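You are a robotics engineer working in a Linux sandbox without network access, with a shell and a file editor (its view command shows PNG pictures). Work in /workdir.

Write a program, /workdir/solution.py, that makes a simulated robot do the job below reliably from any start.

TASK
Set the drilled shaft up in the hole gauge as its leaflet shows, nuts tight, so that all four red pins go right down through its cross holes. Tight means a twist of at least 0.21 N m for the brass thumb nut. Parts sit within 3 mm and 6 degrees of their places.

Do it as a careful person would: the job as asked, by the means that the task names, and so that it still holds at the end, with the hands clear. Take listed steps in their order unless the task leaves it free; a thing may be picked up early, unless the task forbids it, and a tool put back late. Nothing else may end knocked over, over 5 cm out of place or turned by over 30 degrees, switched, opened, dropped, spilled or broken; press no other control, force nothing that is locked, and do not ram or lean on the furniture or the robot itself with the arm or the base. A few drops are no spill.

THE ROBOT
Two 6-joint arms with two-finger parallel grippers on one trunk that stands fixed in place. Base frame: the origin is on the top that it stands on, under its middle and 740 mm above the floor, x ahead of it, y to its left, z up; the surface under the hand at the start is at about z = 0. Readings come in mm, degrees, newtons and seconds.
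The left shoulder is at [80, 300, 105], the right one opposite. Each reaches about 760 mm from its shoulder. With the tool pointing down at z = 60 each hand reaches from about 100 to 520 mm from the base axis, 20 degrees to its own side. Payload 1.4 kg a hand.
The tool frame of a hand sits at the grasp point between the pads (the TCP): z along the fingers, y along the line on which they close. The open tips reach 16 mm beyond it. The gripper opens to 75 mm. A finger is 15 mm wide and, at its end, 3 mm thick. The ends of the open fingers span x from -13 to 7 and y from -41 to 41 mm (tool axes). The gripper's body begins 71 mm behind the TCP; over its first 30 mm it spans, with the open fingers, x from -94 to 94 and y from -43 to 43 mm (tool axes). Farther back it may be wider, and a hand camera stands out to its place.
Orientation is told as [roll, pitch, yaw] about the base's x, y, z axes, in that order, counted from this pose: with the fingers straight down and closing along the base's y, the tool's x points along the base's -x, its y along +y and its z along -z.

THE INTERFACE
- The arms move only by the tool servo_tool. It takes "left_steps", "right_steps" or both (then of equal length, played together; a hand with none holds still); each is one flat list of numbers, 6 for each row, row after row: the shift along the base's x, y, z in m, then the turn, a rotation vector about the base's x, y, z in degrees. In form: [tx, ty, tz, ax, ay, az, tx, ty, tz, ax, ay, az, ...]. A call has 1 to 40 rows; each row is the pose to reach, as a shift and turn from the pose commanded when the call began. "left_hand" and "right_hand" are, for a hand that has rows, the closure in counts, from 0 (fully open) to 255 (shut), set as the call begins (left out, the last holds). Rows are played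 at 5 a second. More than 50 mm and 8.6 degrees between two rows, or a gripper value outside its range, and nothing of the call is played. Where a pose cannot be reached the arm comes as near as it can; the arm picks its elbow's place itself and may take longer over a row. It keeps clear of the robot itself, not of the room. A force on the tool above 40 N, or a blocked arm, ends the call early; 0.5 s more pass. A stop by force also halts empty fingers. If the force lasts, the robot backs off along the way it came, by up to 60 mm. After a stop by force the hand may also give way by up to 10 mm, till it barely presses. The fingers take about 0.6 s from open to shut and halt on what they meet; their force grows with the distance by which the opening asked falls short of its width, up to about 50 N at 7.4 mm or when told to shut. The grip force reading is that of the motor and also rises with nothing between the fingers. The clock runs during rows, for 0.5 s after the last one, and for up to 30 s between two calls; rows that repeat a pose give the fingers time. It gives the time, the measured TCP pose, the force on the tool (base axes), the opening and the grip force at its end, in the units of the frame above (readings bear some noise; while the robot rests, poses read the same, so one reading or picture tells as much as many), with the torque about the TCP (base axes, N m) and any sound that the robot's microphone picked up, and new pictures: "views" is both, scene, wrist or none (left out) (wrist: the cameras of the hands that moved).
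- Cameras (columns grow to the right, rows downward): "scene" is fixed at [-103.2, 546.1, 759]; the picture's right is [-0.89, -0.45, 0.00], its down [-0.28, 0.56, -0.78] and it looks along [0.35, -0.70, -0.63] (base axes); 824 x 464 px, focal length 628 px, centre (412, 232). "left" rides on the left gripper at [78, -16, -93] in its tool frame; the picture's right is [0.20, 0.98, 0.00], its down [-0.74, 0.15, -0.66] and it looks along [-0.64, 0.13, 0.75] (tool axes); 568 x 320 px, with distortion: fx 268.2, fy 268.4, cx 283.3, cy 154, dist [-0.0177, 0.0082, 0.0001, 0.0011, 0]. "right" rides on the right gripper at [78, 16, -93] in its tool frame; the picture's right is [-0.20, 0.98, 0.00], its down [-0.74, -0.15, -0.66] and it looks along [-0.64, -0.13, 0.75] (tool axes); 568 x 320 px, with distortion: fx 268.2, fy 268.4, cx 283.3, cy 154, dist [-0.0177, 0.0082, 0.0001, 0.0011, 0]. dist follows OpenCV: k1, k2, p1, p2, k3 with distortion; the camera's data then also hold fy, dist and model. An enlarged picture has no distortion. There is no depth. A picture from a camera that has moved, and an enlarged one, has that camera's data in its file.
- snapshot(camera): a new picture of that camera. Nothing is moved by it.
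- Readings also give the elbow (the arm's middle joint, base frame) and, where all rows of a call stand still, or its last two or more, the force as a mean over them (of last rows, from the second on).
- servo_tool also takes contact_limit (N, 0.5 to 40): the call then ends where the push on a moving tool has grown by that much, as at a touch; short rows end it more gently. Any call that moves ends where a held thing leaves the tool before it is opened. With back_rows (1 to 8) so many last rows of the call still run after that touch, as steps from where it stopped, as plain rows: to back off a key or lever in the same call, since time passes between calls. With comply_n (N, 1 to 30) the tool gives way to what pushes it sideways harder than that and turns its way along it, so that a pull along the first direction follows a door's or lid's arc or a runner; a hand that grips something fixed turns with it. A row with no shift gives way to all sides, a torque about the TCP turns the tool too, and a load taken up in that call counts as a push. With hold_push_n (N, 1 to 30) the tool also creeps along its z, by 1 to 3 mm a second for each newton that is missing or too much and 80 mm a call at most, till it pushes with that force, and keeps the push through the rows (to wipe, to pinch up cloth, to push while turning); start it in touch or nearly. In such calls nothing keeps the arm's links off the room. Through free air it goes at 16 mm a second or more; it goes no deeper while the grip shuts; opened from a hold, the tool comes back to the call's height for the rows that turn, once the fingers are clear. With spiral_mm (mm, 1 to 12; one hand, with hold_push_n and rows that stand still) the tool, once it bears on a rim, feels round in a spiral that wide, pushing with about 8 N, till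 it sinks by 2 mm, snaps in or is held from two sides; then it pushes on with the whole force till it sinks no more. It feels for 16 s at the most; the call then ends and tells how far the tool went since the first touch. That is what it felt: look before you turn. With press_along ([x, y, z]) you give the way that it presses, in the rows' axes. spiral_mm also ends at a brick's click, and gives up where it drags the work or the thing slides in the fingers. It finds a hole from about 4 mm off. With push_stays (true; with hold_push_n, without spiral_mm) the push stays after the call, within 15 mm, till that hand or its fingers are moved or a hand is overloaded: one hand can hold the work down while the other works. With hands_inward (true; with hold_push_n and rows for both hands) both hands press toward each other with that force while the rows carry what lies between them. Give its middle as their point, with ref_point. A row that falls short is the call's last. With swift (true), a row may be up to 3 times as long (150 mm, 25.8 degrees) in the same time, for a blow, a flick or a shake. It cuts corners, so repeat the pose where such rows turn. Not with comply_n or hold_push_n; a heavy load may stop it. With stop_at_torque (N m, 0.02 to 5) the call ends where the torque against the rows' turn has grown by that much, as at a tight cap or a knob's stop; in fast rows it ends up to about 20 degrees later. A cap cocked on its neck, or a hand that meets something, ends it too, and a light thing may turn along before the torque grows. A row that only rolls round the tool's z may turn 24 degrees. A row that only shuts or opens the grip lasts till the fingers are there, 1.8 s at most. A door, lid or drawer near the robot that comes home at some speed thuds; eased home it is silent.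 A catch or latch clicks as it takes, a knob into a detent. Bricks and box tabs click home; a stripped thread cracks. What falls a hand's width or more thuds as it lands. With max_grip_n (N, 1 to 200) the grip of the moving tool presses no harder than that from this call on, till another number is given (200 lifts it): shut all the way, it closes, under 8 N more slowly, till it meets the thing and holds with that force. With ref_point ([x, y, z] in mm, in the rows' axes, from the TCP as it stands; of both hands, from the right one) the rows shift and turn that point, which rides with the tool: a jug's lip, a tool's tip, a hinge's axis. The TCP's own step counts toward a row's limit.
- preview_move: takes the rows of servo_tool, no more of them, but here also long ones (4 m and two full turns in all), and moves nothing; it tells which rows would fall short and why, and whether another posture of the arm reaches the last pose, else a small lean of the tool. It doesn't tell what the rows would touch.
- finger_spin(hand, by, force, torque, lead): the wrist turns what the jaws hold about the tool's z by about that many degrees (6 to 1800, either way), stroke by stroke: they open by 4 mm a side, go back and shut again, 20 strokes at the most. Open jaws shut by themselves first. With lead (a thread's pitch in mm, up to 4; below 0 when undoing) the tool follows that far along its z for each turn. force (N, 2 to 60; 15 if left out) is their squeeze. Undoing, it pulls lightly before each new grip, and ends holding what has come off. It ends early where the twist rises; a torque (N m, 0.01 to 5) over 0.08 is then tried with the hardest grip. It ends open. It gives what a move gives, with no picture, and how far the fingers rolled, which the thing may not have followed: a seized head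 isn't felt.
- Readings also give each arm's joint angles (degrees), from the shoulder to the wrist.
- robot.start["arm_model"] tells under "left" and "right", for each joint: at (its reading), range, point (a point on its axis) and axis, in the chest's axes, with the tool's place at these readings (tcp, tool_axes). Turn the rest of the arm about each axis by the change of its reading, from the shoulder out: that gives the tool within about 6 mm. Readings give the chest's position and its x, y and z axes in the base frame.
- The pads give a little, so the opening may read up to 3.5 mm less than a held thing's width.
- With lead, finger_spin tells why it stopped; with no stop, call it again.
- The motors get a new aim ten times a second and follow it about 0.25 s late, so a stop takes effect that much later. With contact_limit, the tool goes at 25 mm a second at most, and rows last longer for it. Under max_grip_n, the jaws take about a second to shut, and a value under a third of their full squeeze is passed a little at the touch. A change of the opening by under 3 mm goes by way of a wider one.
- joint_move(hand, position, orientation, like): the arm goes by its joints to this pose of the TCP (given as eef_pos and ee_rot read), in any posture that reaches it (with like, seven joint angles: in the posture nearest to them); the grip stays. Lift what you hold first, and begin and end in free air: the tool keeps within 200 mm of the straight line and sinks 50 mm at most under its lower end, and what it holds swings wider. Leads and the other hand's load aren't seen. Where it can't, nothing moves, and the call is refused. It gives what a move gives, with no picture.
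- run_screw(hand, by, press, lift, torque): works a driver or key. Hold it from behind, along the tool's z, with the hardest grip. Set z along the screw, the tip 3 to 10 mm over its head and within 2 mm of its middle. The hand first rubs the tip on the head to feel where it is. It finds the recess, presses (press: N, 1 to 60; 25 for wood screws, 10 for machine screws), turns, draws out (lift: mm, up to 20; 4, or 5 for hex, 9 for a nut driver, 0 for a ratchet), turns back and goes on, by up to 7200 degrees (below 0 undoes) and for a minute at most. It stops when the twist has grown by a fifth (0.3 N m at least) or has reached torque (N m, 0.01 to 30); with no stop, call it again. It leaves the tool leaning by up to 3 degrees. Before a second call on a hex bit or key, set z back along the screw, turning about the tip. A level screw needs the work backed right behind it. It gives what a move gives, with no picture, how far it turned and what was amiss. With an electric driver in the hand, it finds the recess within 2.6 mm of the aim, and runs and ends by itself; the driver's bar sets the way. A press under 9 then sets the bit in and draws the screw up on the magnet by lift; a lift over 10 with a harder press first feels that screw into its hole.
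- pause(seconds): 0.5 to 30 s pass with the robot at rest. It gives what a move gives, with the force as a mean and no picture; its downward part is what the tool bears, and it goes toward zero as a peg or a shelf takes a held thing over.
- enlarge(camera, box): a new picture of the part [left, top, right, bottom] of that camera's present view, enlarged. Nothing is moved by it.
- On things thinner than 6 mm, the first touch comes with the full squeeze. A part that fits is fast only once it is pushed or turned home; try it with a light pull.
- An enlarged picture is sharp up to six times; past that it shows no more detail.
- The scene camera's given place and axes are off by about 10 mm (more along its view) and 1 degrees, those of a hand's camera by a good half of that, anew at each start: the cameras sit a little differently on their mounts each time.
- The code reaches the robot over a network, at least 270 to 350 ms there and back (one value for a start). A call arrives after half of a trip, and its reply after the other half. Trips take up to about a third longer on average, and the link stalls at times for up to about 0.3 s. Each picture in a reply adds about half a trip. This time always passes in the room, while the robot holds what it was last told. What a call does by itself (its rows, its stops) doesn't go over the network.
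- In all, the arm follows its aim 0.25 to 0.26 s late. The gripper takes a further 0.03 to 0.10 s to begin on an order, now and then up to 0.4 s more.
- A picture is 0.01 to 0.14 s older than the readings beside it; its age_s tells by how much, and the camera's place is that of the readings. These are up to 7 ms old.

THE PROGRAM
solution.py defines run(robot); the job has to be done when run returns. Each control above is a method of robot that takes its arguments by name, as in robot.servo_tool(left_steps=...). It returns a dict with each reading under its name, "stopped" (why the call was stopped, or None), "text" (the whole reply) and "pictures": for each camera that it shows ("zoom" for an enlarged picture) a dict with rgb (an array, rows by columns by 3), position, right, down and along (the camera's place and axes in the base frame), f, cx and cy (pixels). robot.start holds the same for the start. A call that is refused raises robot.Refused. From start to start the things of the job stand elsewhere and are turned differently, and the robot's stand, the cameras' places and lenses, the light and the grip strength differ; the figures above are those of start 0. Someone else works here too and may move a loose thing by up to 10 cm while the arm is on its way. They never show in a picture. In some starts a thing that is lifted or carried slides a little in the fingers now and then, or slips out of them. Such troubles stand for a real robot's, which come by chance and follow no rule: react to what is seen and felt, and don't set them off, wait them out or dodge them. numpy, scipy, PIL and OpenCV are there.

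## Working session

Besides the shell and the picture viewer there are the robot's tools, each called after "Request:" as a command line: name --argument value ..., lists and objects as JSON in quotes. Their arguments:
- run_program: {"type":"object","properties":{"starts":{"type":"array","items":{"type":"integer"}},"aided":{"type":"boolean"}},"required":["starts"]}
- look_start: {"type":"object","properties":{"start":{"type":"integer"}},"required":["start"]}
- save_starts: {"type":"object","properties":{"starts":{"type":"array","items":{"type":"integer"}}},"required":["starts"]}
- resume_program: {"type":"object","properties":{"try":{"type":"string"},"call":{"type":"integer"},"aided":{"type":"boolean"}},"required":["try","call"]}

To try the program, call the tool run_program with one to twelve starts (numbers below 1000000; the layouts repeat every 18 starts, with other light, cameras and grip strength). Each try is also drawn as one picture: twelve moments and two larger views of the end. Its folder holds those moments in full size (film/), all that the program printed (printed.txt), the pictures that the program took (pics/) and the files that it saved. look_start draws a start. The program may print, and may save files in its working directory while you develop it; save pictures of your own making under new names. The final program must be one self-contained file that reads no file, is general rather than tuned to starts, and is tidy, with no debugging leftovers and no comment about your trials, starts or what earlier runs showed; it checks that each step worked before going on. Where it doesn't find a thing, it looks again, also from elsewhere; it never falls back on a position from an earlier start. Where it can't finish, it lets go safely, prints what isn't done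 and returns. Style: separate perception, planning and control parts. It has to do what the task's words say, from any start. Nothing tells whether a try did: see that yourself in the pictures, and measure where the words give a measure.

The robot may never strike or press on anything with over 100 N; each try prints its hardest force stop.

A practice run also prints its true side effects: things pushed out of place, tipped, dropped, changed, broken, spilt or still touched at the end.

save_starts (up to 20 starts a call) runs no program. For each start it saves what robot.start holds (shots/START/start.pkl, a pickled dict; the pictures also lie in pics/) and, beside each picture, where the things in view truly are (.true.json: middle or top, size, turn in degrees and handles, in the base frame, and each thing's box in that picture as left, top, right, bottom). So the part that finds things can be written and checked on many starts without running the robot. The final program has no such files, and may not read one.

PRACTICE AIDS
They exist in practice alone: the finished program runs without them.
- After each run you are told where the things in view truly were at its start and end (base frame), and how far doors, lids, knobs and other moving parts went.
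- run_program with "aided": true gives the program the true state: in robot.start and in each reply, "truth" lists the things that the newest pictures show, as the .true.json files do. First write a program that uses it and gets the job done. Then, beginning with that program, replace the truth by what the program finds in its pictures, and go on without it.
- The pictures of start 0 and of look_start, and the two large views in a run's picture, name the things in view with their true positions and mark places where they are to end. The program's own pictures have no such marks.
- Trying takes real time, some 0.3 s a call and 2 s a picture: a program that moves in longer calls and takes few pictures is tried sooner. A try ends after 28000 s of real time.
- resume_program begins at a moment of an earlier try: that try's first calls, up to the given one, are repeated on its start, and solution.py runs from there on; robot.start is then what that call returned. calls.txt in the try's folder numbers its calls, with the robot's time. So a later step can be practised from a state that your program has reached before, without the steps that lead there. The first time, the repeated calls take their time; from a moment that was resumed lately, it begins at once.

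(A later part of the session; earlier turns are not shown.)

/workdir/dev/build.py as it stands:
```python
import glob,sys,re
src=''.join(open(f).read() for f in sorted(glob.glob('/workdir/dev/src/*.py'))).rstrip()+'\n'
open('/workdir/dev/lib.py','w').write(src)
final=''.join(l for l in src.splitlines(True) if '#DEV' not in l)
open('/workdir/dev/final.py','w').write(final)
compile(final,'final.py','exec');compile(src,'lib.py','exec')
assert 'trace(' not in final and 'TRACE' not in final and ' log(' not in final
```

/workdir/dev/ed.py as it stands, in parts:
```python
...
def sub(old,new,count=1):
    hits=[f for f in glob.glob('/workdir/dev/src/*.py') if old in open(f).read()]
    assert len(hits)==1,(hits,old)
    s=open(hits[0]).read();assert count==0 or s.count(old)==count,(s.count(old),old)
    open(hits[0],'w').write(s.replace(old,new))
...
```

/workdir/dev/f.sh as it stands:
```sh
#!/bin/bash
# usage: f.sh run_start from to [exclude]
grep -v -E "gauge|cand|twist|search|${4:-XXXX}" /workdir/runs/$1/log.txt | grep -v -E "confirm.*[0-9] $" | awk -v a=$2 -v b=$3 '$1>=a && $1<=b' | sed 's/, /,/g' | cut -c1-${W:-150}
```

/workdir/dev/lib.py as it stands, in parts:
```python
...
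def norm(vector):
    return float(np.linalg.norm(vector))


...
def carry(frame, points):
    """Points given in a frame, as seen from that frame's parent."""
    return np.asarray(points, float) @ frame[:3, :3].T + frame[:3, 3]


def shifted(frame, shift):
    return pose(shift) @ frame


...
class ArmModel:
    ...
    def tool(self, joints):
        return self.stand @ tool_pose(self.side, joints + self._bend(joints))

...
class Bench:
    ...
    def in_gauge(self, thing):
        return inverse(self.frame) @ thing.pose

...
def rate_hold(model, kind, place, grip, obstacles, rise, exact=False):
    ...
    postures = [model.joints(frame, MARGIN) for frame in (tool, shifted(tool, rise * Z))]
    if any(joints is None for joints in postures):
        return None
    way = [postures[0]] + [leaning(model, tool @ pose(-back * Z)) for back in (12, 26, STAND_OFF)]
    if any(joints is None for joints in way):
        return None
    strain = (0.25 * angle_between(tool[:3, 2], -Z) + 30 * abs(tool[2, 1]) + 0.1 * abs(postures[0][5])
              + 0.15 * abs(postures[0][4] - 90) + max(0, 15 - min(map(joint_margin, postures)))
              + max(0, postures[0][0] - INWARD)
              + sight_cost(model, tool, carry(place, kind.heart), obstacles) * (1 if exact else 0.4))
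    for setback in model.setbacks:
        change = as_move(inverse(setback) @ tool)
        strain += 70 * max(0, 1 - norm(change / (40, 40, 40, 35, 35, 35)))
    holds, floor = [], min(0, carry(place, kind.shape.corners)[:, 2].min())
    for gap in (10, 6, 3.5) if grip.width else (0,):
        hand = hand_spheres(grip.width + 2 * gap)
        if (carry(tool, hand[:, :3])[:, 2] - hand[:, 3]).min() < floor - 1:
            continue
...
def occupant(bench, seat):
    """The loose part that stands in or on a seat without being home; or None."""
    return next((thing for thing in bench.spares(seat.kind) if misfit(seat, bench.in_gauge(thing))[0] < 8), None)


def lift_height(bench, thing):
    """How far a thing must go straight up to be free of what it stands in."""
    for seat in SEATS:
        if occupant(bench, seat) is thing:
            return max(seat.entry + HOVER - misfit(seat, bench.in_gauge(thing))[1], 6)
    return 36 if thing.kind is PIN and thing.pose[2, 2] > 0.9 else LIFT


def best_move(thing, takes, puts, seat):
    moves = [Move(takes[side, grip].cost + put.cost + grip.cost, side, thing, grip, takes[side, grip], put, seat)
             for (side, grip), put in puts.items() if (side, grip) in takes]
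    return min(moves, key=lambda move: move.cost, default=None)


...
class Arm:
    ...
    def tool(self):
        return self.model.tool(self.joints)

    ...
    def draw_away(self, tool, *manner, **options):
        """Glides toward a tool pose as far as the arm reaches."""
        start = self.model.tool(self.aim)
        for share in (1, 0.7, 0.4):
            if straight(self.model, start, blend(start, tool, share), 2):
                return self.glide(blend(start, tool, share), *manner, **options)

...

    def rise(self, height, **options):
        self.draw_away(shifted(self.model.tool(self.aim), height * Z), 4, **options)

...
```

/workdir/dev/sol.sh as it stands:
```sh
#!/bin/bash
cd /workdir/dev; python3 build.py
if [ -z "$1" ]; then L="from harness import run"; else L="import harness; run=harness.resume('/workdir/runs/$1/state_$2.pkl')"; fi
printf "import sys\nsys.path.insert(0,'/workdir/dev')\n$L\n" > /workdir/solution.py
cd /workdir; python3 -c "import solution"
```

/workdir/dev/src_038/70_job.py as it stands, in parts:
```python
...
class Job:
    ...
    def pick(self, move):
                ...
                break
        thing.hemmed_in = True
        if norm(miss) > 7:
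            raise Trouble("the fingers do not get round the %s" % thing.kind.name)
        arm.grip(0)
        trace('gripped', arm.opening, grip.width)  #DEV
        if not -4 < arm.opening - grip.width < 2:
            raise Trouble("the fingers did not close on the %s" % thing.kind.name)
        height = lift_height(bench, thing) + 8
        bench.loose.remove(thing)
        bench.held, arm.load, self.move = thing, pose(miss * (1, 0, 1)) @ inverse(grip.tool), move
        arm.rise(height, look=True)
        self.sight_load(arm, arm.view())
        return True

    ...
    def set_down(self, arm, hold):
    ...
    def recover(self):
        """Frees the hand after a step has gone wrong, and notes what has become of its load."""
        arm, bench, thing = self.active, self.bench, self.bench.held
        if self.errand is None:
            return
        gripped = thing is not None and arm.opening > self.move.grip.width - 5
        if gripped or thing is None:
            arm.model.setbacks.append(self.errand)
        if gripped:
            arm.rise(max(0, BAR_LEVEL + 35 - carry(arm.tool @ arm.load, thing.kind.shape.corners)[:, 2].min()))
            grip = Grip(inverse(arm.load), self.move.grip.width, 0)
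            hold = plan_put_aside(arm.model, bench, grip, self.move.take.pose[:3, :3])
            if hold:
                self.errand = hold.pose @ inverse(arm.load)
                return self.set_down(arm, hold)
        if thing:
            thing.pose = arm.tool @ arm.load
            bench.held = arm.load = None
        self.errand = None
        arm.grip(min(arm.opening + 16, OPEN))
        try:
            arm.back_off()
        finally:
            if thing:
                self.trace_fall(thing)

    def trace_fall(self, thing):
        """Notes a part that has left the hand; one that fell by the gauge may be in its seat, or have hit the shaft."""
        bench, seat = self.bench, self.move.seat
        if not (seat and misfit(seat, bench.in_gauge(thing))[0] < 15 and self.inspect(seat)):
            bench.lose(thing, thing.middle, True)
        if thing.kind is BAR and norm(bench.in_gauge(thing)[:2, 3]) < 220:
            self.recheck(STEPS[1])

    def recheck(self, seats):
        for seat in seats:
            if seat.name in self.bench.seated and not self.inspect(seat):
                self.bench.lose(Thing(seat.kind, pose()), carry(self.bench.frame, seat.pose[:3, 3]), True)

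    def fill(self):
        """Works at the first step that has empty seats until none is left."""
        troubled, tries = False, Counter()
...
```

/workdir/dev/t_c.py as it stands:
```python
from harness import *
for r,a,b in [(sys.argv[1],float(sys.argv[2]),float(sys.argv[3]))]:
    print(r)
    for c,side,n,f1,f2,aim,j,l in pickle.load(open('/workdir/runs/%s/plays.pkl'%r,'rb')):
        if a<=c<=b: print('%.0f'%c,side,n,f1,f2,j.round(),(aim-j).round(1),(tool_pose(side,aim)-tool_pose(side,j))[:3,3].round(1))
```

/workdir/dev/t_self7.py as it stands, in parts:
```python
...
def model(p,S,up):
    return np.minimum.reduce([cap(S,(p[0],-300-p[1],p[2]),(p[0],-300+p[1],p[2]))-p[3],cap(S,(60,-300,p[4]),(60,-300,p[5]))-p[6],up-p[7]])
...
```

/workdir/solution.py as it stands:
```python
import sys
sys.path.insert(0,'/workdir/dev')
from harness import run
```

```bash
cd /workdir/dev; cat > t_j1.py <<'E'
import pickle,glob,numpy as np
for f in sorted(glob.glob('/workdir/runs/03[0-9]*/plays.pkl'))+sorted(glob.glob('/workdir/runs/02[5-9]*/plays.pkl')):
    try: P=pickle.load(open(f,'rb'))
    except Exception as e: continue
    if not P or len(P[0])<8: continue
    j=np.array([p[6] for p in P]);k=j[:,0].argmax()
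    if j[k,0]>88: print(f.split('/')[-2],len(P),(j[:,0]>90).sum(),(j[:,0]>100).sum(),j[k].round(),P[k][1],P[k][3],P[k][4],round(P[k][0]))
E
python3 t_j1.py; grep -E "MOVE|TROUBLE|DROP|short" /workdir/runs/039_start145/log.txt | cut -c1-220 | head -50
```

```text
030_start56 457 0 0 [ 90.  36.  96.  46. 161. -94.] left glide draw_away 1570
030_start57 441 0 0 [ 89.  33.  94.  50. 150. -92.] left glide draw_away 1632
030_start60 563 7 7 [124. -13. 149.  44. 135. -85.] right glide draw_away 1364
031_start59 21 0 0 [ 88. -19. 138.  60.  92. -27.] left glide settle 279
032_start74 501 0 0 [ 89.  47.  79.  85. 158. -58.] left glide draw_away 1830
032_start78 381 0 0 [ 90.  -2. 135.  42. 145. -91.] right glide draw_away 1349
032_start92 409 0 0 [ 90.  36.  96.  46. 161. -94.] left glide draw_away 1441
033_start102 354 0 0 [ 89.  42.  81.  79. 150. -62.] left glide draw_away 1202
033_start105 369 0 0 [ 89.  26. 100.  48. 145. -93.] left glide draw_away 1262
033_start107 378 1 0 [ 91.  -3. 133.  47. 145. -86.] right glide draw_away 1396
033_start109 369 1 0 [ 95.  -8. 146.  45. 150. -82.] right glide draw_away 1284
033_start110 421 0 0 [ 89.  46.  80.  84. 158. -59.] left glide draw_away 1364
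033_start78 389 0 0 [ 89.  -3. 136.  42. 144. -92.] right glide draw_away 1388
034_start114 387 0 0 [ 89.  -3. 135.  41. 145. -92.] right glide draw_away 1322
034_start116 383 0 0 [ 89. -25. 140.  65. 122.  87.] right follow dropping 1264
034_start127 370 2 0 [ 92.   4. 136.  61. 147. -61.] right glide draw_away 1261
034_start128 513 1 0 [ 90.  37.  95.  47. 162. -93.] left glide draw_away 2306
039_start123 205 0 0 [ 89. -15. 143.  47. 152.  88.] right glide draw_away 409
039_start145 271 24 21 [108.  35.  65.  84. 139. -61.] left glide draw_away 1147
027_start44 372 10 6 [107.  39.  60.  85. 120. -60.] left glide draw_away 1103
027_start47 504 5 1 [100. -30. 126.  77. 111. -88.] right follow dropping 773
027_start48 379 0 0 [ 89.  41.  81.  79. 149. -62.] left glide draw_away 1397
027_start50 403 0 0 [ 88.  31.  91.  53. 142. -90.] left glide draw_away 1396
027_start52 267 30 26 [161. -12. 113.  85.  76.  61.] right follow dropping 742
027_start53 374 1 0 [ 91.  -9. 141.  44. 145. -87.] right glide draw_away 1366
027_start55 383 2 0 [ 93.  -3. 141.  41. 150. -86.] right glide draw_away 1282
 338 MOVE call 101 real 527 vee block 2 right c23 from [133. -67.   3.] tilt 15>15 open 66>66 w46 short 0
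 380 DROP vee_block [257. -45.  58.]
 383 TROUBLE emulated slip
 409 MOVE call 124 real 624 vee block 2 right c38 from [261. -41.  22.] tilt 21>-15 open 66>66 w46 short 0
 444 DROP vee_block [262. -43.  37.]
 447 TROUBLE emulated slip
 472 MOVE call 150 real 712 vee block 2 right c43 from [261. -43.  24.] tilt 12>-30 open 66>66 w46 short 0
 535 MOVE call 178 real 829 vee block 2 right c12 from [262. -47.  19.] tilt 1>0 open 66>66 w46 short 0
 583 MOVE call 202 real 914 vee block 1 right c22 from [ 223. -374.    3.] tilt 15>15 open 66>66 w46 short 0
 638 MOVE call 226 real 1049 shaft left c315 from [398.  -0.   5.] tilt 2>30 open 30>30 w10 short 0
 661 MOVE call 229 real 1086 shaft right c282 from [393. -13.   3.] tilt 1>40 open 30>30 w10 short 0
 685 MOVE call 232 real 1126 shaft left c289 from [404.  26.   4.] tilt 5>40 open 30>30 w10 short 0
 716 TROUBLE the shaft is not seen between the fingers
 746 MOVE call 245 real 1241 shaft right c35 from [398.   6.  21.] tilt -15>-15 open 30>30 w10 short 0
 824 MOVE call 272 real 1369 bar right c13 from [ 386. -343.    2.] tilt 1>0 open 48>48 w28 short 0
 847 DROP bar [ 386. -321.   90.]
 850 TROUBLE emulated slip
 871 MOVE call 289 real 1439 bar right c12 from [ 386. -318.    3.] tilt 0>0 open 48>48 w28 short 0
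 938 MOVE call 316 real 1573 thumb nut 2 right c7 from [ 158. -400.    1.] tilt 1>0 open 50>50 w30 short 0
 968 DROP thumb_nut [293. -51.  94.]
 971 TROUBLE emulated slip
 980 MOVE call 338 real 1656 thumb nut 2 right c6 from [336. -47.  -0.] tilt 1>0 open 50>50 w30 short 0
1005 MOVE call 340 real 1685 thumb nut 1 right c298 from [337. -49.  16.] tilt -44>45 open 36>50 w30 relay [ 325. -398.   15.]
1040 TROUBLE the fingers do not get round the thumb nut
1045 MOVE call 351 real 1776 thumb nut 1 left c311 from [337. -48.  17.] tilt -38>45 open 50>42 w30 relay [  64. -111.   15.]
1123 short row 27 (row 27: the arm would meet the robot's body; short by 4.0 mm and 1.0 degrees) [107.5, 36.5, 61.7, 86.6, 139.4, -60.9]
1123 TROUBLE the left arm fell short of a pose
1124 short row 2 (row 2: the arm would meet the robot's body; short by 5.0 mm and 1.0 degrees) [107.5, 36.0, 62.8, 85.3, 139.4, -60.8]
1124 TROUBLE the left arm fell short of a pose
1126 short row 2 (row 2: the arm would meet the robot's body; short by 4.0 mm and 1.0 degrees) [107.5, 35.6, 63.3, 84.9, 139.4, -60.9]
1126 TROUBLE the left arm fell short of a pose
1127 short row 2 (row 2: the arm would meet the robot's body; short by 4.0 mm and 1.0 degrees) [107.6, 35.6, 63.3, 84.8, 139.5, -60.9]
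1127 TROUBLE the left arm fell short of a pose
1128 short row 2 (row 2: the arm would meet the robot's body; short by 4.0 mm and 1.0 degrees) [107.6, 35.7, 63.3, 84.9, 139.7, -60.7]
1128 TROUBLE the left arm fell short of a pose
1130 short row 2 (row 2: the arm would meet the robot's body; short by 4.0 mm and 1.0 degrees) [107.6, 35.7, 63.3, 84.8, 139.7, -60.8]
1130 TROUBLE the left arm fell short of a pose
1131 short row 2 (row 2: the arm would meet the robot's body; short by 4.0 mm and 1.0 degrees) [107.6, 35.7, 63.4, 84.8, 139.6, -60.7]
1131 TROUBLE the left arm fell short of a pose
1132 short row 2 (row 2: the arm would meet the robot's body; short by 4.0 mm and 1.0 degrees) [107.6, 35.6, 63.5, 84.8, 139.7, -60.8]
1132 TROUBLE the left arm fell short of a pose
1134 short row 2 (row 2: the arm would meet the robot's body; short by 3.0 mm and 1.0 degrees) [107.6, 35.7, 63.3, 85.0, 139.7, -60.7]
1134 TROUBLE the left arm fell short of a pose
1135 short row 2 (row 2: the arm would meet the robot's body; short by 4.0 mm and 1.0 degrees) [107.6, 35.7, 63.2, 85.1, 139.7, -60.6]
1135 TROUBLE the left arm fell short of a pose
1136 short row 2 (row 2: the arm would meet the robot's body; short by 4.0 mm and 1.0 degrees) [107.6, 35.5, 63.6, 84.8, 139.7, -60.7]
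1136 TROUBLE the left arm fell short of a pose
1138 short row 2 (row 2: the arm would meet the robot's body; short by 4.0 mm and 1.0 degrees) [107.6, 35.4, 63.8, 84.6, 139.7, -60.8]
1138 TROUBLE the left arm fell short of a pose
1139 short row 2 (row 2: the arm would meet the robot's body; short by 4.0 mm and 1.0 degrees) [107.6, 35.4, 63.8, 84.6, 139.7, -60.7]
```

```bash
cd /workdir/dev; cat src/25_hand.py; grep -h "robot's body" /workdir/runs/0*/log.txt | sed 's/.*degrees)//' | awk '!s[substr($0,1,8)]++' | head -40; W=170 ./f.sh 039_start145 975 1050 | head -40
```

```text
# ======================================================================================
# Perception: the robot's own hands and arms
# ======================================================================================

OPEN = 75.0
MOUNTS = {"right": small_move([77.9, 15.75, -93.5, -29.44, -36.2, 96.93]),
          "left": small_move([77.7, -16.25, -94.7, -34.25, -27.9, 74.75])}
# Sections of a finger: place along the tool's z, far end along its x, thickness.
FINGER = np.array([(14.0, -8.0, 3.0), (-13.4, -32.0, 7.7), (-50.8, -72.0, 23.3), (-64.0, -85.0, 23.3)])
FINGER_FRONT = 6.3
FINGER_TIP = np.array([(FINGER_FRONT, 0, 16), (0, 0, 16), (-9.8, 0, 12)])


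def finger_shape(opening):
    """The edges of the fingers that the hand's camera sees, and the solids that block its view."""
    shape = Shape(pitch=1.5)
    for sign in (1, -1):
        def corner(x, y, z):
            return np.array([x, sign * (y + opening / 2), z])
        tip, tip_out, heel = corner(6.2, -0.5, 13.4), corner(6.2, 3.0, 13.4), corner(-8.1, -0.3, 10.9)
        kink, shoulder, root = corner(6.3, 7.7, -13.4), corner(6.3, 23.3, -50.8), corner(6.3, 23.3, -63.0)
        inward, outward = -sign * Y, sign * Y + 0.3 * Z
        shape.edge(tip_out, kink, X, outward)
        shape.edge(kink + 0.05 * (shoulder - kink), shoulder + 0.05 * (kink - shoulder), X, outward)
        shape.edge(shoulder - 2 * Z, root + 2 * Z, X, sign * Y)
        shape.edge(tip, tip_out, X, Z, 2)
        shape.edge(tip - 6 * Z + 0.35 * sign * Y, corner(6.5, 3.1, -50.6), X, inward, 0.4)
        shape.edge(tip, heel, inward, Z)
        shape.edge(heel, corner(-46.5, 1.9, -32.3), inward, 0.7 * Z - X)
        if sign > 0:
            shape.edge(root - 2 * Y, root - 16 * Y, X, -Z)
    return shape


def finger_cover(opening):
    cover = Shape()
    for sign in (1, -1):
        for sections in zip(FINGER, FINGER[1:]):
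            cover.solid([(x, sign * (opening / 2 + y), z) for z, back, thickness in sections
                         for x in (back, FINGER_FRONT) for y in ((14 - z) / 30 - 0.4, thickness)])
    cover.solid(list(itertools.product((-94, 9), (-48, 48), (-100, -62))))
    return cover


@functools.lru_cache(maxsize=None)
def hand_spheres(opening):
    """Spheres (middle, radius) that wrap the hand, in the tool's frame."""
    rows = []
    for z in (16, 12, 7, 1, -6, -13, -21, -30, -40, -51, -62):
        back, thickness = (np.interp(-z, -FINGER[:, 0], FINGER[:, k]) for k in (1, 2))
        if z == 16:
            back = 0
        places = np.linspace(back, FINGER_FRONT, 2 + int((FINGER_FRONT - back) / (6 + (16 - z) / 8)))
        for x, y, sign in itertools.product(places, (0, thickness), (1, -1)):
            rows.append((x, sign * (opening / 2 + y), z, 0.05 * (16 - z)))
    rows += [(x, y, -86, 22) for x in (-76, -44, -12) for y in (-28, 0, 28)]
    rows += [(-44, 0, -115, 42), (15, 0, -108, 16), (45, 0, -102, 16), (80, -12, -96, 24), (80, 12, -96, 24)]
    return np.array(rows, float)


class ArmModel:
    """Where a hand and its camera truly are, and the motor angles that take them to a place."""

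    # Joint offsets, sag of four joints per N m, move of the arm's foot, move of the camera.
    USUAL = np.r_[0, 0, -1, 0, 0, 0, 0.04, 0.25, 0.1, 0.3, 0, 0, 0, 0, -1, 0, np.zeros(6)]
    SPREAD = np.r_[[2] * 6, 0.04, 0.15, 0.15, 0.3, 12, 12, 6, 1, 1, 1, [0.6] * 3, [0.2] * 3]

    def __init__(self, side):
        self.side = side
        self.foot = np.array([60.0, -300.0 * SIDE[side], 0.0])
        other = self.foot * (1, -1, 1)
        # Lines (end, end, distance) off which the robot keeps this hand: the arms' feet, the parked arm, trunk, mast.
        self.bounds = [(foot + (0, -73, 37), foot + (0, 73, 37), 42) for foot in (self.foot, other)]
        self.bounds += [(self.foot, self.foot + 105 * Z, 38), (other + (10, 0, 70), other + (10, 0, 370), 58),
                        (0 * Z, 110 * Z, 50), (np.array([-21, 0, 117]), np.array([-168, 0, 563]), 24)]
        self.seen_mount = MOUNTS[side]
        self.setbacks = []      # tool poses at which a step has failed
        self._set(self.USUAL)

    def _set(self, errors):
        self.offsets, self.sag = errors[:6], errors[6:10]
        self.stand = pose(self.foot) @ small_move(errors[10:16]) @ pose(-self.foot)
        self.stand_back = inverse(self.stand)
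        self.mount = self.seen_mount @ small_move(errors[16:])

    def _bend(self, joints):
        _, shoulder, elbow, wrist, lean, _ = np.radians(joints)
        pitch = shoulder + elbow + wrist
        at_wrist = 1.7 * np.sin(pitch)
        at_elbow = at_wrist + 5.3 * np.sin(shoulder + elbow - 0.24)
        loads = (at_elbow + 8.8 * np.sin(shoulder), at_elbow, at_wrist, -0.6 * np.cos(lean) * np.cos(pitch))
        bend = self.offsets.copy()
        bend[1:5] += self.sag * loads
        return bend

    def tool(self, joints):
        return self.stand @ tool_pose(self.side, joints + self._bend(joints))

    def camera(self, joints):
        return self.tool(joints) @ self.mount

    def joints(self, tool, margin=-np.inf):
        """Motor angles for a tool pose; None unless all are at least margin inside their ranges."""
        true = solve_joints(self.side, self.stand_back @ tool)
        if true is None:
            return None
        joints = true - self._bend(true - self._bend(true - self.offsets))
        return joints if joint_margin(joints) >= margin else None

    def gaps(self, joints, carried, obstacles, table=0.0):
        """Gaps around the wrist and the spheres that it carries: first to the robot itself, then to each obstacle."""
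        _, _, wrist, roll, tool = (self.stand @ frame for frame in arm_frames(self.side, joints + self._bend(joints)))
        spheres = np.vstack([np.c_[carry(tool, carried[:, :3]), carried[:, 3]],
                             np.r_[wrist[:3, 3], 45], np.r_[roll[:3, 3], 48]])
        shoulder, elbow, _, _, read = arm_frames(self.side, joints)
        points = carry(read @ inverse(tool), spheres[:, :3])
        own = min((line_distances(points, a, b) - spheres[:, 3]).min() - bound
                  for a, b, bound in self.bounds + [(shoulder[:3, 3], elbow[:3, 3], 47)])
        return np.r_[own, obstacles.gaps(spheres, table)]

    def room(self, joints, carried, obstacles, table=0.0):
        return float(self.gaps(joints, carried, obstacles, table).min())

    def find_mount(self, picture):
        """Places the camera on the hand by the open fingers in its picture; gives the fit's score."""
        shape, usual = finger_shape(OPEN), MOUNTS[self.side]
        doubt = spread((3.5, 4.0, 6.5), 0.5, usual)
        fits = [fit_shape(shape, inverse(usual), doubt, [picture], (), (6, 3, 1.5), inverse(usual @ pose(shift)))
                for shift in itertools.product((-5, 5), (-8, 0, 8), (-6, 6))]
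        best = fit_shape(shape, inverse(usual), doubt, [picture], (), (2, 1, 0.6),
                         max(fits, key=lambda fit: fit.support).pose)
        self.mount = self.seen_mount = inverse(best.pose)
        return best.score

    def calibrate(self, landmark, sightings, movable):
        """Fits the arm's errors to sightings (motor angles, pose before the camera) of a landmark.

        Gives the landmark's pose, which may slide on the table if movable, and the misfit.
        """
        def moved(scaled):
            x, y, yaw = scaled[-3:] * (40, 40, 6) * movable
            return landmark @ pose((x, y, 0), rot_z(yaw))

        def misses(scaled):
            self._set(self.USUAL + scaled[:-3] * self.SPREAD)
            place = moved(scaled)
            moves = [as_move(inverse(self.camera(joints) @ seen) @ place) for joints, seen in sightings]
            return np.r_[(np.array(moves) / (0.7, 0.7, 0.7, 0.25, 0.25, 0.25)).ravel(), scaled]

        scaled = np.zeros(len(self.USUAL) + 3)
        for loss in ("linear", "soft_l1"):
            scaled = least_squares(misses, scaled, loss=loss, f_scale=2, ftol=1e-3, max_nfev=15).x
        return moved(scaled), float(np.median(np.abs(misses(scaled)[:6 * len(sightings)])))
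"] [98.2, -6.4, 100.9, 71.5, 89.7, -9.4]
"] [98.1, -7.0, 101.5, 71.1, 89.7, -9.5]
"] [96.5, -21.9, 146.6, 58.4, 125.9, 90.5]
"] [96.7, -22.3, 146.8, 58.4, 125.9, 90.5]
"] [100.9, -14.0, 139.0, 60.9, 94.9, -43.9]
1244 STOP right stopped in row 4 (right hand): the arm was blocked (arm near the robot's body); the commanded pose is now the measured one 50.6 [81.0, -161.1, 40.1]
1244 TROUBLE the right arm was stopped in row 4 (right hand): the arm was blocked (arm near the robot's body); the commanded pose is now the measured one
1256 STOP right stopped in row 8 (right hand): the arm was blocked (arm near the robot's body); the commanded pose is now the measured one 21.5 [46.8, -97.8, 109.5]
1256 TROUBLE the right arm was stopped in row 8 (right hand): the arm was blocked (arm near the robot's body); the commanded pose is now the measured one
"] [92.5, 3.1, 145.8, 29.9, 158.0, -85.3]
"] [82.8, 34.1, 86.4, 22.4, 99.3, 14.0]
2115 STOP right stopped in row 2 (right hand): the arm was blocked (arm near the robot's body); the commanded pose is now the measured one 49.6 [140.4, 202.2, 20.1]
2115 TROUBLE the right arm was stopped in row 2 (right hand): the arm was blocked (arm near the robot's body); the commanded pose is now the measured one
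 [106.6, 39.2, 60.2, 85.6, 119.8, -60.2]
 [106.7, 39.2, 60.0, 85.3, 119.9, -60.1]
 [113.5, -9.8, 121.3, 85.7, 78.7, 43.2]
 [122.3, -10.5, 111.7, 81.0, 109.0, -16.9]
 [118.1, -12.4, 102.0, 84.2, 117.1, -12.7]
 [118.2, -12.3, 101.9, 84.2, 117.3, -12.5]
 [103.1, -10.1, 117.8, 76.5, 113.5, -30.0]
 [88.5, -19.4, 138.4, 60.5, 92.3, -26.8]
 [107.5, 36.5, 61.7, 86.6, 139.4, -60.9]
 [107.6, 35.6, 63.3, 84.8, 139.5, -60.9]
 [107.7, 35.2, 63.9, 84.6, 139.6, -60.5]
 980 MOVE call 338 real 1656 thumb nut 2 right c6 from [336. -47.  -0.] tilt 1>0 open 50>50 w30 short 0
1005     confirm thumb nut s0.93 v1.00 [336.6,-49.3,16.0] 172.7 #267
1005 MOVE call 340 real 1685 thumb nut 1 right c298 from [337. -49.  16.] tilt -44>45 open 36>50 w30 relay [ 325. -398.   15.]
1024     confirm thumb nut s0.95 v1.00 [336.3,-47.9,18.0] 171.6 #268
1033     at grip thumb nut s0.96 v0.92  [4.1,3.7,8.0] #269
1036     at grip thumb nut s0.96 v0.92  [4.4,4.0,6.9] #270
1040     at grip thumb nut s0.71 v0.95  [7.5,5.1,6.3] #271
1040 TROUBLE the fingers do not get round the thumb nut
1045 MOVE call 351 real 1776 thumb nut 1 left c311 from [337. -48.  17.] tilt -38>45 open 50>42 w30 relay [  64. -111.   15.]
```

```bash
cd /workdir/dev; cat ed.py; grep -E "MOVE|TROUBLE|DROP|STOP" /workdir/runs/039_start146/log.txt | cut -c1-170 | tail -22; ls /workdir/runs/039_start146/state*
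```

```text
import glob
def sub(old,new,count=1):
    hits=[f for f in glob.glob('/workdir/dev/src/*.py') if old in open(f).read()]
    assert len(hits)==1,(hits,old)
    s=open(hits[0]).read();assert count==0 or s.count(old)==count,(s.count(old),old)
    open(hits[0],'w').write(s.replace(old,new))
def between(a,b,new):
    hits=[f for f in glob.glob('/workdir/dev/src/*.py') if a in open(f).read()]
    assert len(hits)==1,(hits,a)
    s=open(hits[0]).read();assert s.count(a)==1,a;i=s.index(a);j=s.index(b,i+len(a)) if b else len(s)
    open(hits[0],'w').write(s[:i]+new+s[j:])
 415 STOP right stopped in row 10 (right hand): the force on the tool passed its limit at 40 N (the readings are from after the stop); the commanded pose is now the measu
 415 TROUBLE the right arm was stopped in row 10 (right hand): the force on the tool passed its limit at 40 N (the readings are from after the stop); the commanded pose i
 420 MOVE call 138 real 687 vee block 1 right c114 from [ 341. -283.   11.] tilt 0>0 open 66>66 w46 relay [ 288. -491.   10.]
 459 MOVE call 153 real 746 vee block 1 right c58 from [ 287. -491.   12.] tilt -45>45 open 66>66 w46 short 0
 516 MOVE call 179 real 869 vee block 2 right c7 from [160.  62.   1.] tilt 0>0 open 66>66 w46 short 0
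 568 MOVE call 201 real 965 shaft left c33 from [425. 129.  20.] tilt 0>0 open 30>30 w10 short 0
 628 MOVE call 224 real 1082 bar right c23 from [ 442. -247.   -0.] tilt 0>0 open 35>48 w28 short 0
 662 DROP bar [ 417. -191.   92.]
 666 TROUBLE emulated slip
 684 MOVE call 243 real 1177 bar right c113 from [ 402. -167.   -0.] tilt 0>0 open 35>48 w28 short 0
 704 TROUBLE the fingers do not get round the bar
 709 MOVE call 251 real 1232 bar right c57 from [ 402. -167.   -0.] tilt 0>0 open 0>0 w0 relay [ 437. -167.   -0.]
 746 MOVE call 263 real 1301 bar right c15 from [ 423. -166.    1.] tilt 0>0 open 48>48 w28 short 0
 820 MOVE call 293 real 1457 thumb nut 1 right c9 from [ 358. -187.   -0.] tilt 1>0 open 50>50 w30 short 0
 853 DROP thumb_nut [ 298. -166.   93.]
 856 TROUBLE emulated slip
 878 MOVE call 318 real 1550 thumb nut 2 right c20 from [ 292. -168.   38.] tilt 16>-15 open 50>50 w30 short 0
 898 MOVE call 320 real 1572 thumb nut 1 right c28 from [ 294. -169.   24.] tilt 35>0 open 50>50 w30 short 0
 958 TROUBLE the thumb nut 1 cannot be lined up
 988 MOVE call 360 real 1802 thumb nut 1 right c11 from [ 352. -374.    1.] tilt 1>0 open 50>50 w30 short 0
1022 TROUBLE the gauge is not seen clearly
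1045 MOVE call 378 real 1885 thumb nut 2 right c11 from [ 324. -258.    0.] tilt -15>-15 open 50>50 w30 short 0
/workdir/runs/039_start146/state_117.pkl
/workdir/runs/039_start146/state_132.pkl
/workdir/runs/039_start146/state_138.pkl
/workdir/runs/039_start146/state_153.pkl
/workdir/runs/039_start146/state_179.pkl
/workdir/runs/039_start146/state_201.pkl
/workdir/runs/039_start146/state_224.pkl
/workdir/runs/039_start146/state_243.pkl
/workdir/runs/039_start146/state_251.pkl
/workdir/runs/039_start146/state_263.pkl
/workdir/runs/039_start146/state_293.pkl
/workdir/runs/039_start146/state_318.pkl
/workdir/runs/039_start146/state_320.pkl
/workdir/runs/039_start146/state_360.pkl
/workdir/runs/039_start146/state_378.pkl
/workdir/runs/039_start146/state_61.pkl
/workdir/runs/039_start146/state_77.pkl
/workdir/runs/039_start146/state_88.pkl
/workdir/runs/039_start146/state_96.pkl
```

```bash
cd /workdir/dev; cat > tmp_ed.py <<'E'
from ed import *
sub("              + max(0, postures[0][0] - INWARD)\n","              + max(0, postures[0][0] - INWARD) ** 2 / 9\n")
sub('''def best_move(thing, takes, puts, seat):''','''def way_out(bench, thing):
    """The level shift that draws a thing out from under the seated shaft and bar; zero if it lies elsewhere."""
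    x, y, z = carry(bench.in_gauge(thing), thing.kind.shape.corners).T
    under = "shaft" in bench.seated and np.abs(x).min() < 118 and z.max() < BAR_LEVEL + 2
    side = np.sign(y.mean())
    return under * max(0, 18 - (side * y).min()) * side * bench.frame[:3, 1]


def best_move(thing, takes, puts, seat):''')
sub('''    def rise(self, height, **options):
        self.draw_away(shifted(self.model.tool(self.aim), height * Z), 4, **options)''','''    def rise(self, height, aside=0, **options):
        self.draw_away(shifted(self.model.tool(self.aim), height * Z + aside), 4, **options)''')
sub('''        height = lift_height(bench, thing) + 8
''','''        height, aside = lift_height(bench, thing) + 8, way_out(bench, thing)
''')
sub('''        arm.rise(height, look=True)
''','''        if aside.any():
            arm.rise(3, aside)
        arm.rise(height, look=True)
''')
sub('''                return self.set_down(arm, hold)
        if thing:''','''                self.set_down(arm, hold)
                return self.recheck_footing(thing.kind)
        if thing:''')
sub('''        if thing.kind is BAR and norm(bench.in_gauge(thing)[:2, 3]) < 220:
            self.recheck(STEPS[1])
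''','''        if thing.kind is BAR and norm(bench.in_gauge(thing)[:2, 3]) < 220:
            self.recheck_footing(BAR)

    def recheck_footing(self, kind):
        """Looks again at the parts on which a kind is to rest, unless it rests on them already."""
        for below, step in zip(STEPS, STEPS[1:-1]):
            filled = any(seat.name in self.bench.seated or occupant(self.bench, seat) for seat in step)
            if step[0].kind is kind and not filled:
                self.recheck(below)
''')
E
python3 tmp_ed.py; grep -n "def trace_fall" -A22 src/70_job.py
```

```text
479:    def trace_fall(self, thing):
480-        """Notes a part that has left the hand; one that fell by the gauge may be in its seat, or have hit the shaft."""
481-        bench, seat = self.bench, self.move.seat
482-        if not (seat and misfit(seat, bench.in_gauge(thing))[0] < 15 and self.inspect(seat)):
483-            bench.lose(thing, thing.middle, True)
484-        if thing.kind is BAR and norm(bench.in_gauge(thing)[:2, 3]) < 220:
485-            self.recheck_footing(BAR)
486-
487-    def recheck_footing(self, kind):
488-        """Looks again at the parts on which a kind is to rest, unless it rests on them already."""
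489-        for below, step in zip(STEPS, STEPS[1:-1]):
490-            filled = any(seat.name in self.bench.seated or occupant(self.bench, seat) for seat in step)
491-            if step[0].kind is kind and not filled:
492-                self.recheck(below)
493-
494-    def recheck(self, seats):
495-        for seat in seats:
496-            if seat.name in self.bench.seated and not self.inspect(seat):
497-                self.bench.lose(Thing(seat.kind, pose()), carry(self.bench.frame, seat.pose[:3, 3]), True)
498-
499-    def fill(self):
500-        """Works at the first step that has empty seats until none is left."""
501-        troubled, tries = False, Counter()
```

```bash
cd /workdir/dev; rm drops.txt; echo 0 > stop.txt; ./sol.sh 039_start146 320; cat ../solution.py
```

```text
import sys
sys.path.insert(0,'/workdir/dev')
import harness; run=harness.resume('/workdir/runs/039_start146/state_320.pkl')
```

Request:
resume_program --try "039_start146" --call 320

```text
start 146: the program ran to its end; ended at 968 s after 30 calls; force stops 1, the hardest at 40 N; side effects: hole nut is still touched; picture: runs/040_start146/film.png
truly, at the start (base frame, mm): vee block middle [167.0, 57.0, 15.0], turned 70.0 degrees; vee block middle [193.0, -267.0, 15.0], turned 148.0 degrees; drilled shaft middle [433.0, 120.0, 21.0], turned -74.0 degrees; gauge bar middle [444.0, -255.0, 6.0], turned 96.0 degrees; check pin middle [256.0, 187.0, 7.0], turned 150.0 degrees; check pin middle [345.0, 204.0, 7.0], turned 113.0 degrees; check pin middle [205.0, 108.0, 7.0], turned 117.0 degrees; check pin middle [318.0, 90.0, 7.0], turned -80.0 degrees; brass thumb nut middle [345.0, -281.0, 8.0], turned 72.0 degrees; brass thumb nut middle [372.0, -189.0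, 8.0], turned 44.0 degrees; long pillar middle [382.0, 256.0, 52.0], turned 90.0 degrees; roller shaft middle [382.0, 368.0, 75.0], turned 90.0 degrees; thumb nut middle [322.0, 256.0, 16.0], turned 90.0 degrees; toothed pulley middle [322.0, 368.0, 15.0], turned 90.0 degrees; kitting board middle [292.0, 312.0, 17.0], turned -90.0 degrees; feed roller middle [262.0, 312.0, 19.0], turned 90.0 degrees
truly, at the end (base frame, mm): vee block middle [286.0, 0.0, 33.0], turned 89.0 degrees; vee block middle [284.0, -122.0, 33.0], turned -91.0 degrees; drilled shaft middle [285.0, -61.0, 44.0], turned -91.0 degrees; gauge bar middle [285.0, -61.0, 59.0], turned -91.0 degrees; check pin middle [256.0, 187.0, 7.0], turned 150.0 degrees; check pin middle [345.0, 204.0, 7.0], turned 113.0 degrees; check pin middle [205.0, 108.0, 7.0], turned 117.0 degrees; check pin middle [318.0, 90.0, 7.0], turned -80.0 degrees; brass thumb nut middle [353.0, -380.0, 8.0], turned 77.0 degrees; brass thumb nut middle [284.0, -162.0, 81.0], turned -115.0 degrees; hole gauge base middle [285.0, -61.0, 39.0], turned -91.0 degrees; roller shaft middle [382.0, 368.0, 75.0], turned 90.0 degrees; feed unit base middle [261.0, 510.0, 63.0], turned -90.0 degrees; short sleeve middle [262.0, 368.0, 23.0], turned 90.0 degrees; toothed pulley middle [322.0, 368.0, 15.0], turned 90.0 degrees; bronze bush middle [202.0, 368.0, 17.0], turned 90.0 degrees
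EXC RuntimeError('dev stop')
seated 4 clock 967.7
```

```bash
cd /workdir/dev; W=170 ./f.sh 040_start146 0 2000 | head -50; python3 t_c.py 040_start146 900 935 | head -30
```

```text
   0 MOVE call 321 real 5 thumb nut 1 right c28 from [ 294. -169.   24.] tilt 35>0 open 50>50 w30 short 0
 906     confirm thumb nut s0.95 v0.86 [294.1,-169.3,24.0] 172.1 #1
 914     at grip thumb nut s0.95 v0.79  [-0.4,0.9,1.5] #2
 916 gripped 28.6 29.5
 922     load thumb nut s0.88 v0.66  [0.4,-0.1,-0.4,0.0,-0.5,0.0] #3
 930     load thumb nut s0.91 v0.66  [0.1,-0.0,0.1,0.2,-1.1,0.0] #4
 930   sight thumb nut 1 [[-0.4,3.0,23.6],[-0.1,2.9,23.6]] cmd [-0.5,3.1,24.3] F [2.0,1.9,0.2] w 28.6
 933     load thumb nut s0.91 v0.66  [-0.0,-0.1,0.2,-0.0,-0.7,-0.0] #6
 933   sight thumb nut 1 [[-1.3,0.8,16.4],[-1.1,0.7,16.4]] cmd [-1.2,0.6,16.6] F [0.3,0.3,-0.2] w 28.6
 937     load thumb nut s0.93 v0.65  [-0.1,-0.1,0.4,-0.1,-0.8,-0.0] #8
 937   sight thumb nut 1 [[-1.2,0.6,16.9],[-0.9,0.6,16.9]] cmd [-0.8,0.5,16.8] F [-0.3,0.8,-0.8] w 28.6
 941     load thumb nut s0.94 v0.65  [-0.1,-0.0,0.4,0.0,-0.9,0.0] #10
 941   sight thumb nut 1 [[-0.1,-0.4,16.7],[0.1,-0.4,16.7]] cmd [-0.4,-0.3,16.8] F [-0.5,0.9,-0.5] w 28.6
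 945     load thumb nut s0.90 v0.64  [-0.2,0.1,0.4,0.3,-0.4,0.0] #12
 945   sight thumb nut 1 [[-0.5,0.5,7.8],[-0.3,0.3,7.8]] cmd [-0.0,-0.0,6.3] F [0.5,1.2,0.0] w 28.6
 952     check thumb nut s0.97 v1.00  [0.6,7.9] #15
 952 strokes right -120 -360
 957     check thumb nut s0.92 v1.00  [0.3,7.1] #17
 965     check thumb nut s0.97 v1.00  [0.3,6.9] #19
 965 miss [0.1,-0.1,0.6]
 968 EXC     ~~~~~~~~~~~~~~~~~^^^^^^^^^^^^^^^^^^
 968 END real 106 cpu 6
040_start146
906 right 8 follow dropping [  0.  23. 101.  76.  63.  26.] [-0.3  0.5  0.2 -0.  -0.8 -0.7] [-0.3  0.1 -1.6]
910 right 14 glide settle [  2.  24. 104.  72.  63.  27.] [ 0.2 -0.   0.6 -0.6 -0.2  0. ] [-1.2  1.2 -1.8]
914 right 16 glide pick [  4.  24. 108.  66.  62.  29.] [-0.   0.1  0.4 -0.5 -0.1 -0.1] [-0.2  0.1 -1.8]
916 right 3 grip pick [  4.  24. 108.  66.  62.  29.] [-0.   0.1  0.4 -0.5 -0.1 -0.1] [-0.2 -0.1 -1.9]
919 right 10 glide draw_away [  4.  28. 102.  68.  62.  29.] [-0.  -0.   0.   0.1 -0.2  0.1] [-0.4  0.6  0.5]
922 right 11 glide draw_away [  4.  26. 100.  72.  62.  29.] [-0.2 -0.5  0.1  0.2 -0.5 -0.2] [-0.   0.1  3.1]
930 right 28 follow dropping [ 38.   7. 100.  73.  91. -39.] [ 0.3 -0.6  0.5 -0.4  0.3 -0.5] [-0.   0.1  0.8]
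933 right 12 glide settle [ 38.   8. 101.  72.  92. -38.] [ 0.1 -0.1  0.   0.2  0.1 -0.2] [-0.7 -0.3  0.4]
```

```bash
cd /workdir/dev; rm -f stop.txt drops.txt; cp -r src src_041; python3 build.py; cp final.py ../solution.py; cp final.py final_041.py; cd ..; grep -nE "trace\(|DEV|open\(|pickle" solution.py; awk 'length>120' solution.py | wc -l; python3 -c "import solution"; python3 -m pyflakes solution.py 2>&1 | head; wc -l solution.py
```

```text
0
python3.13: No module named pyflakes
2544 solution.py
```

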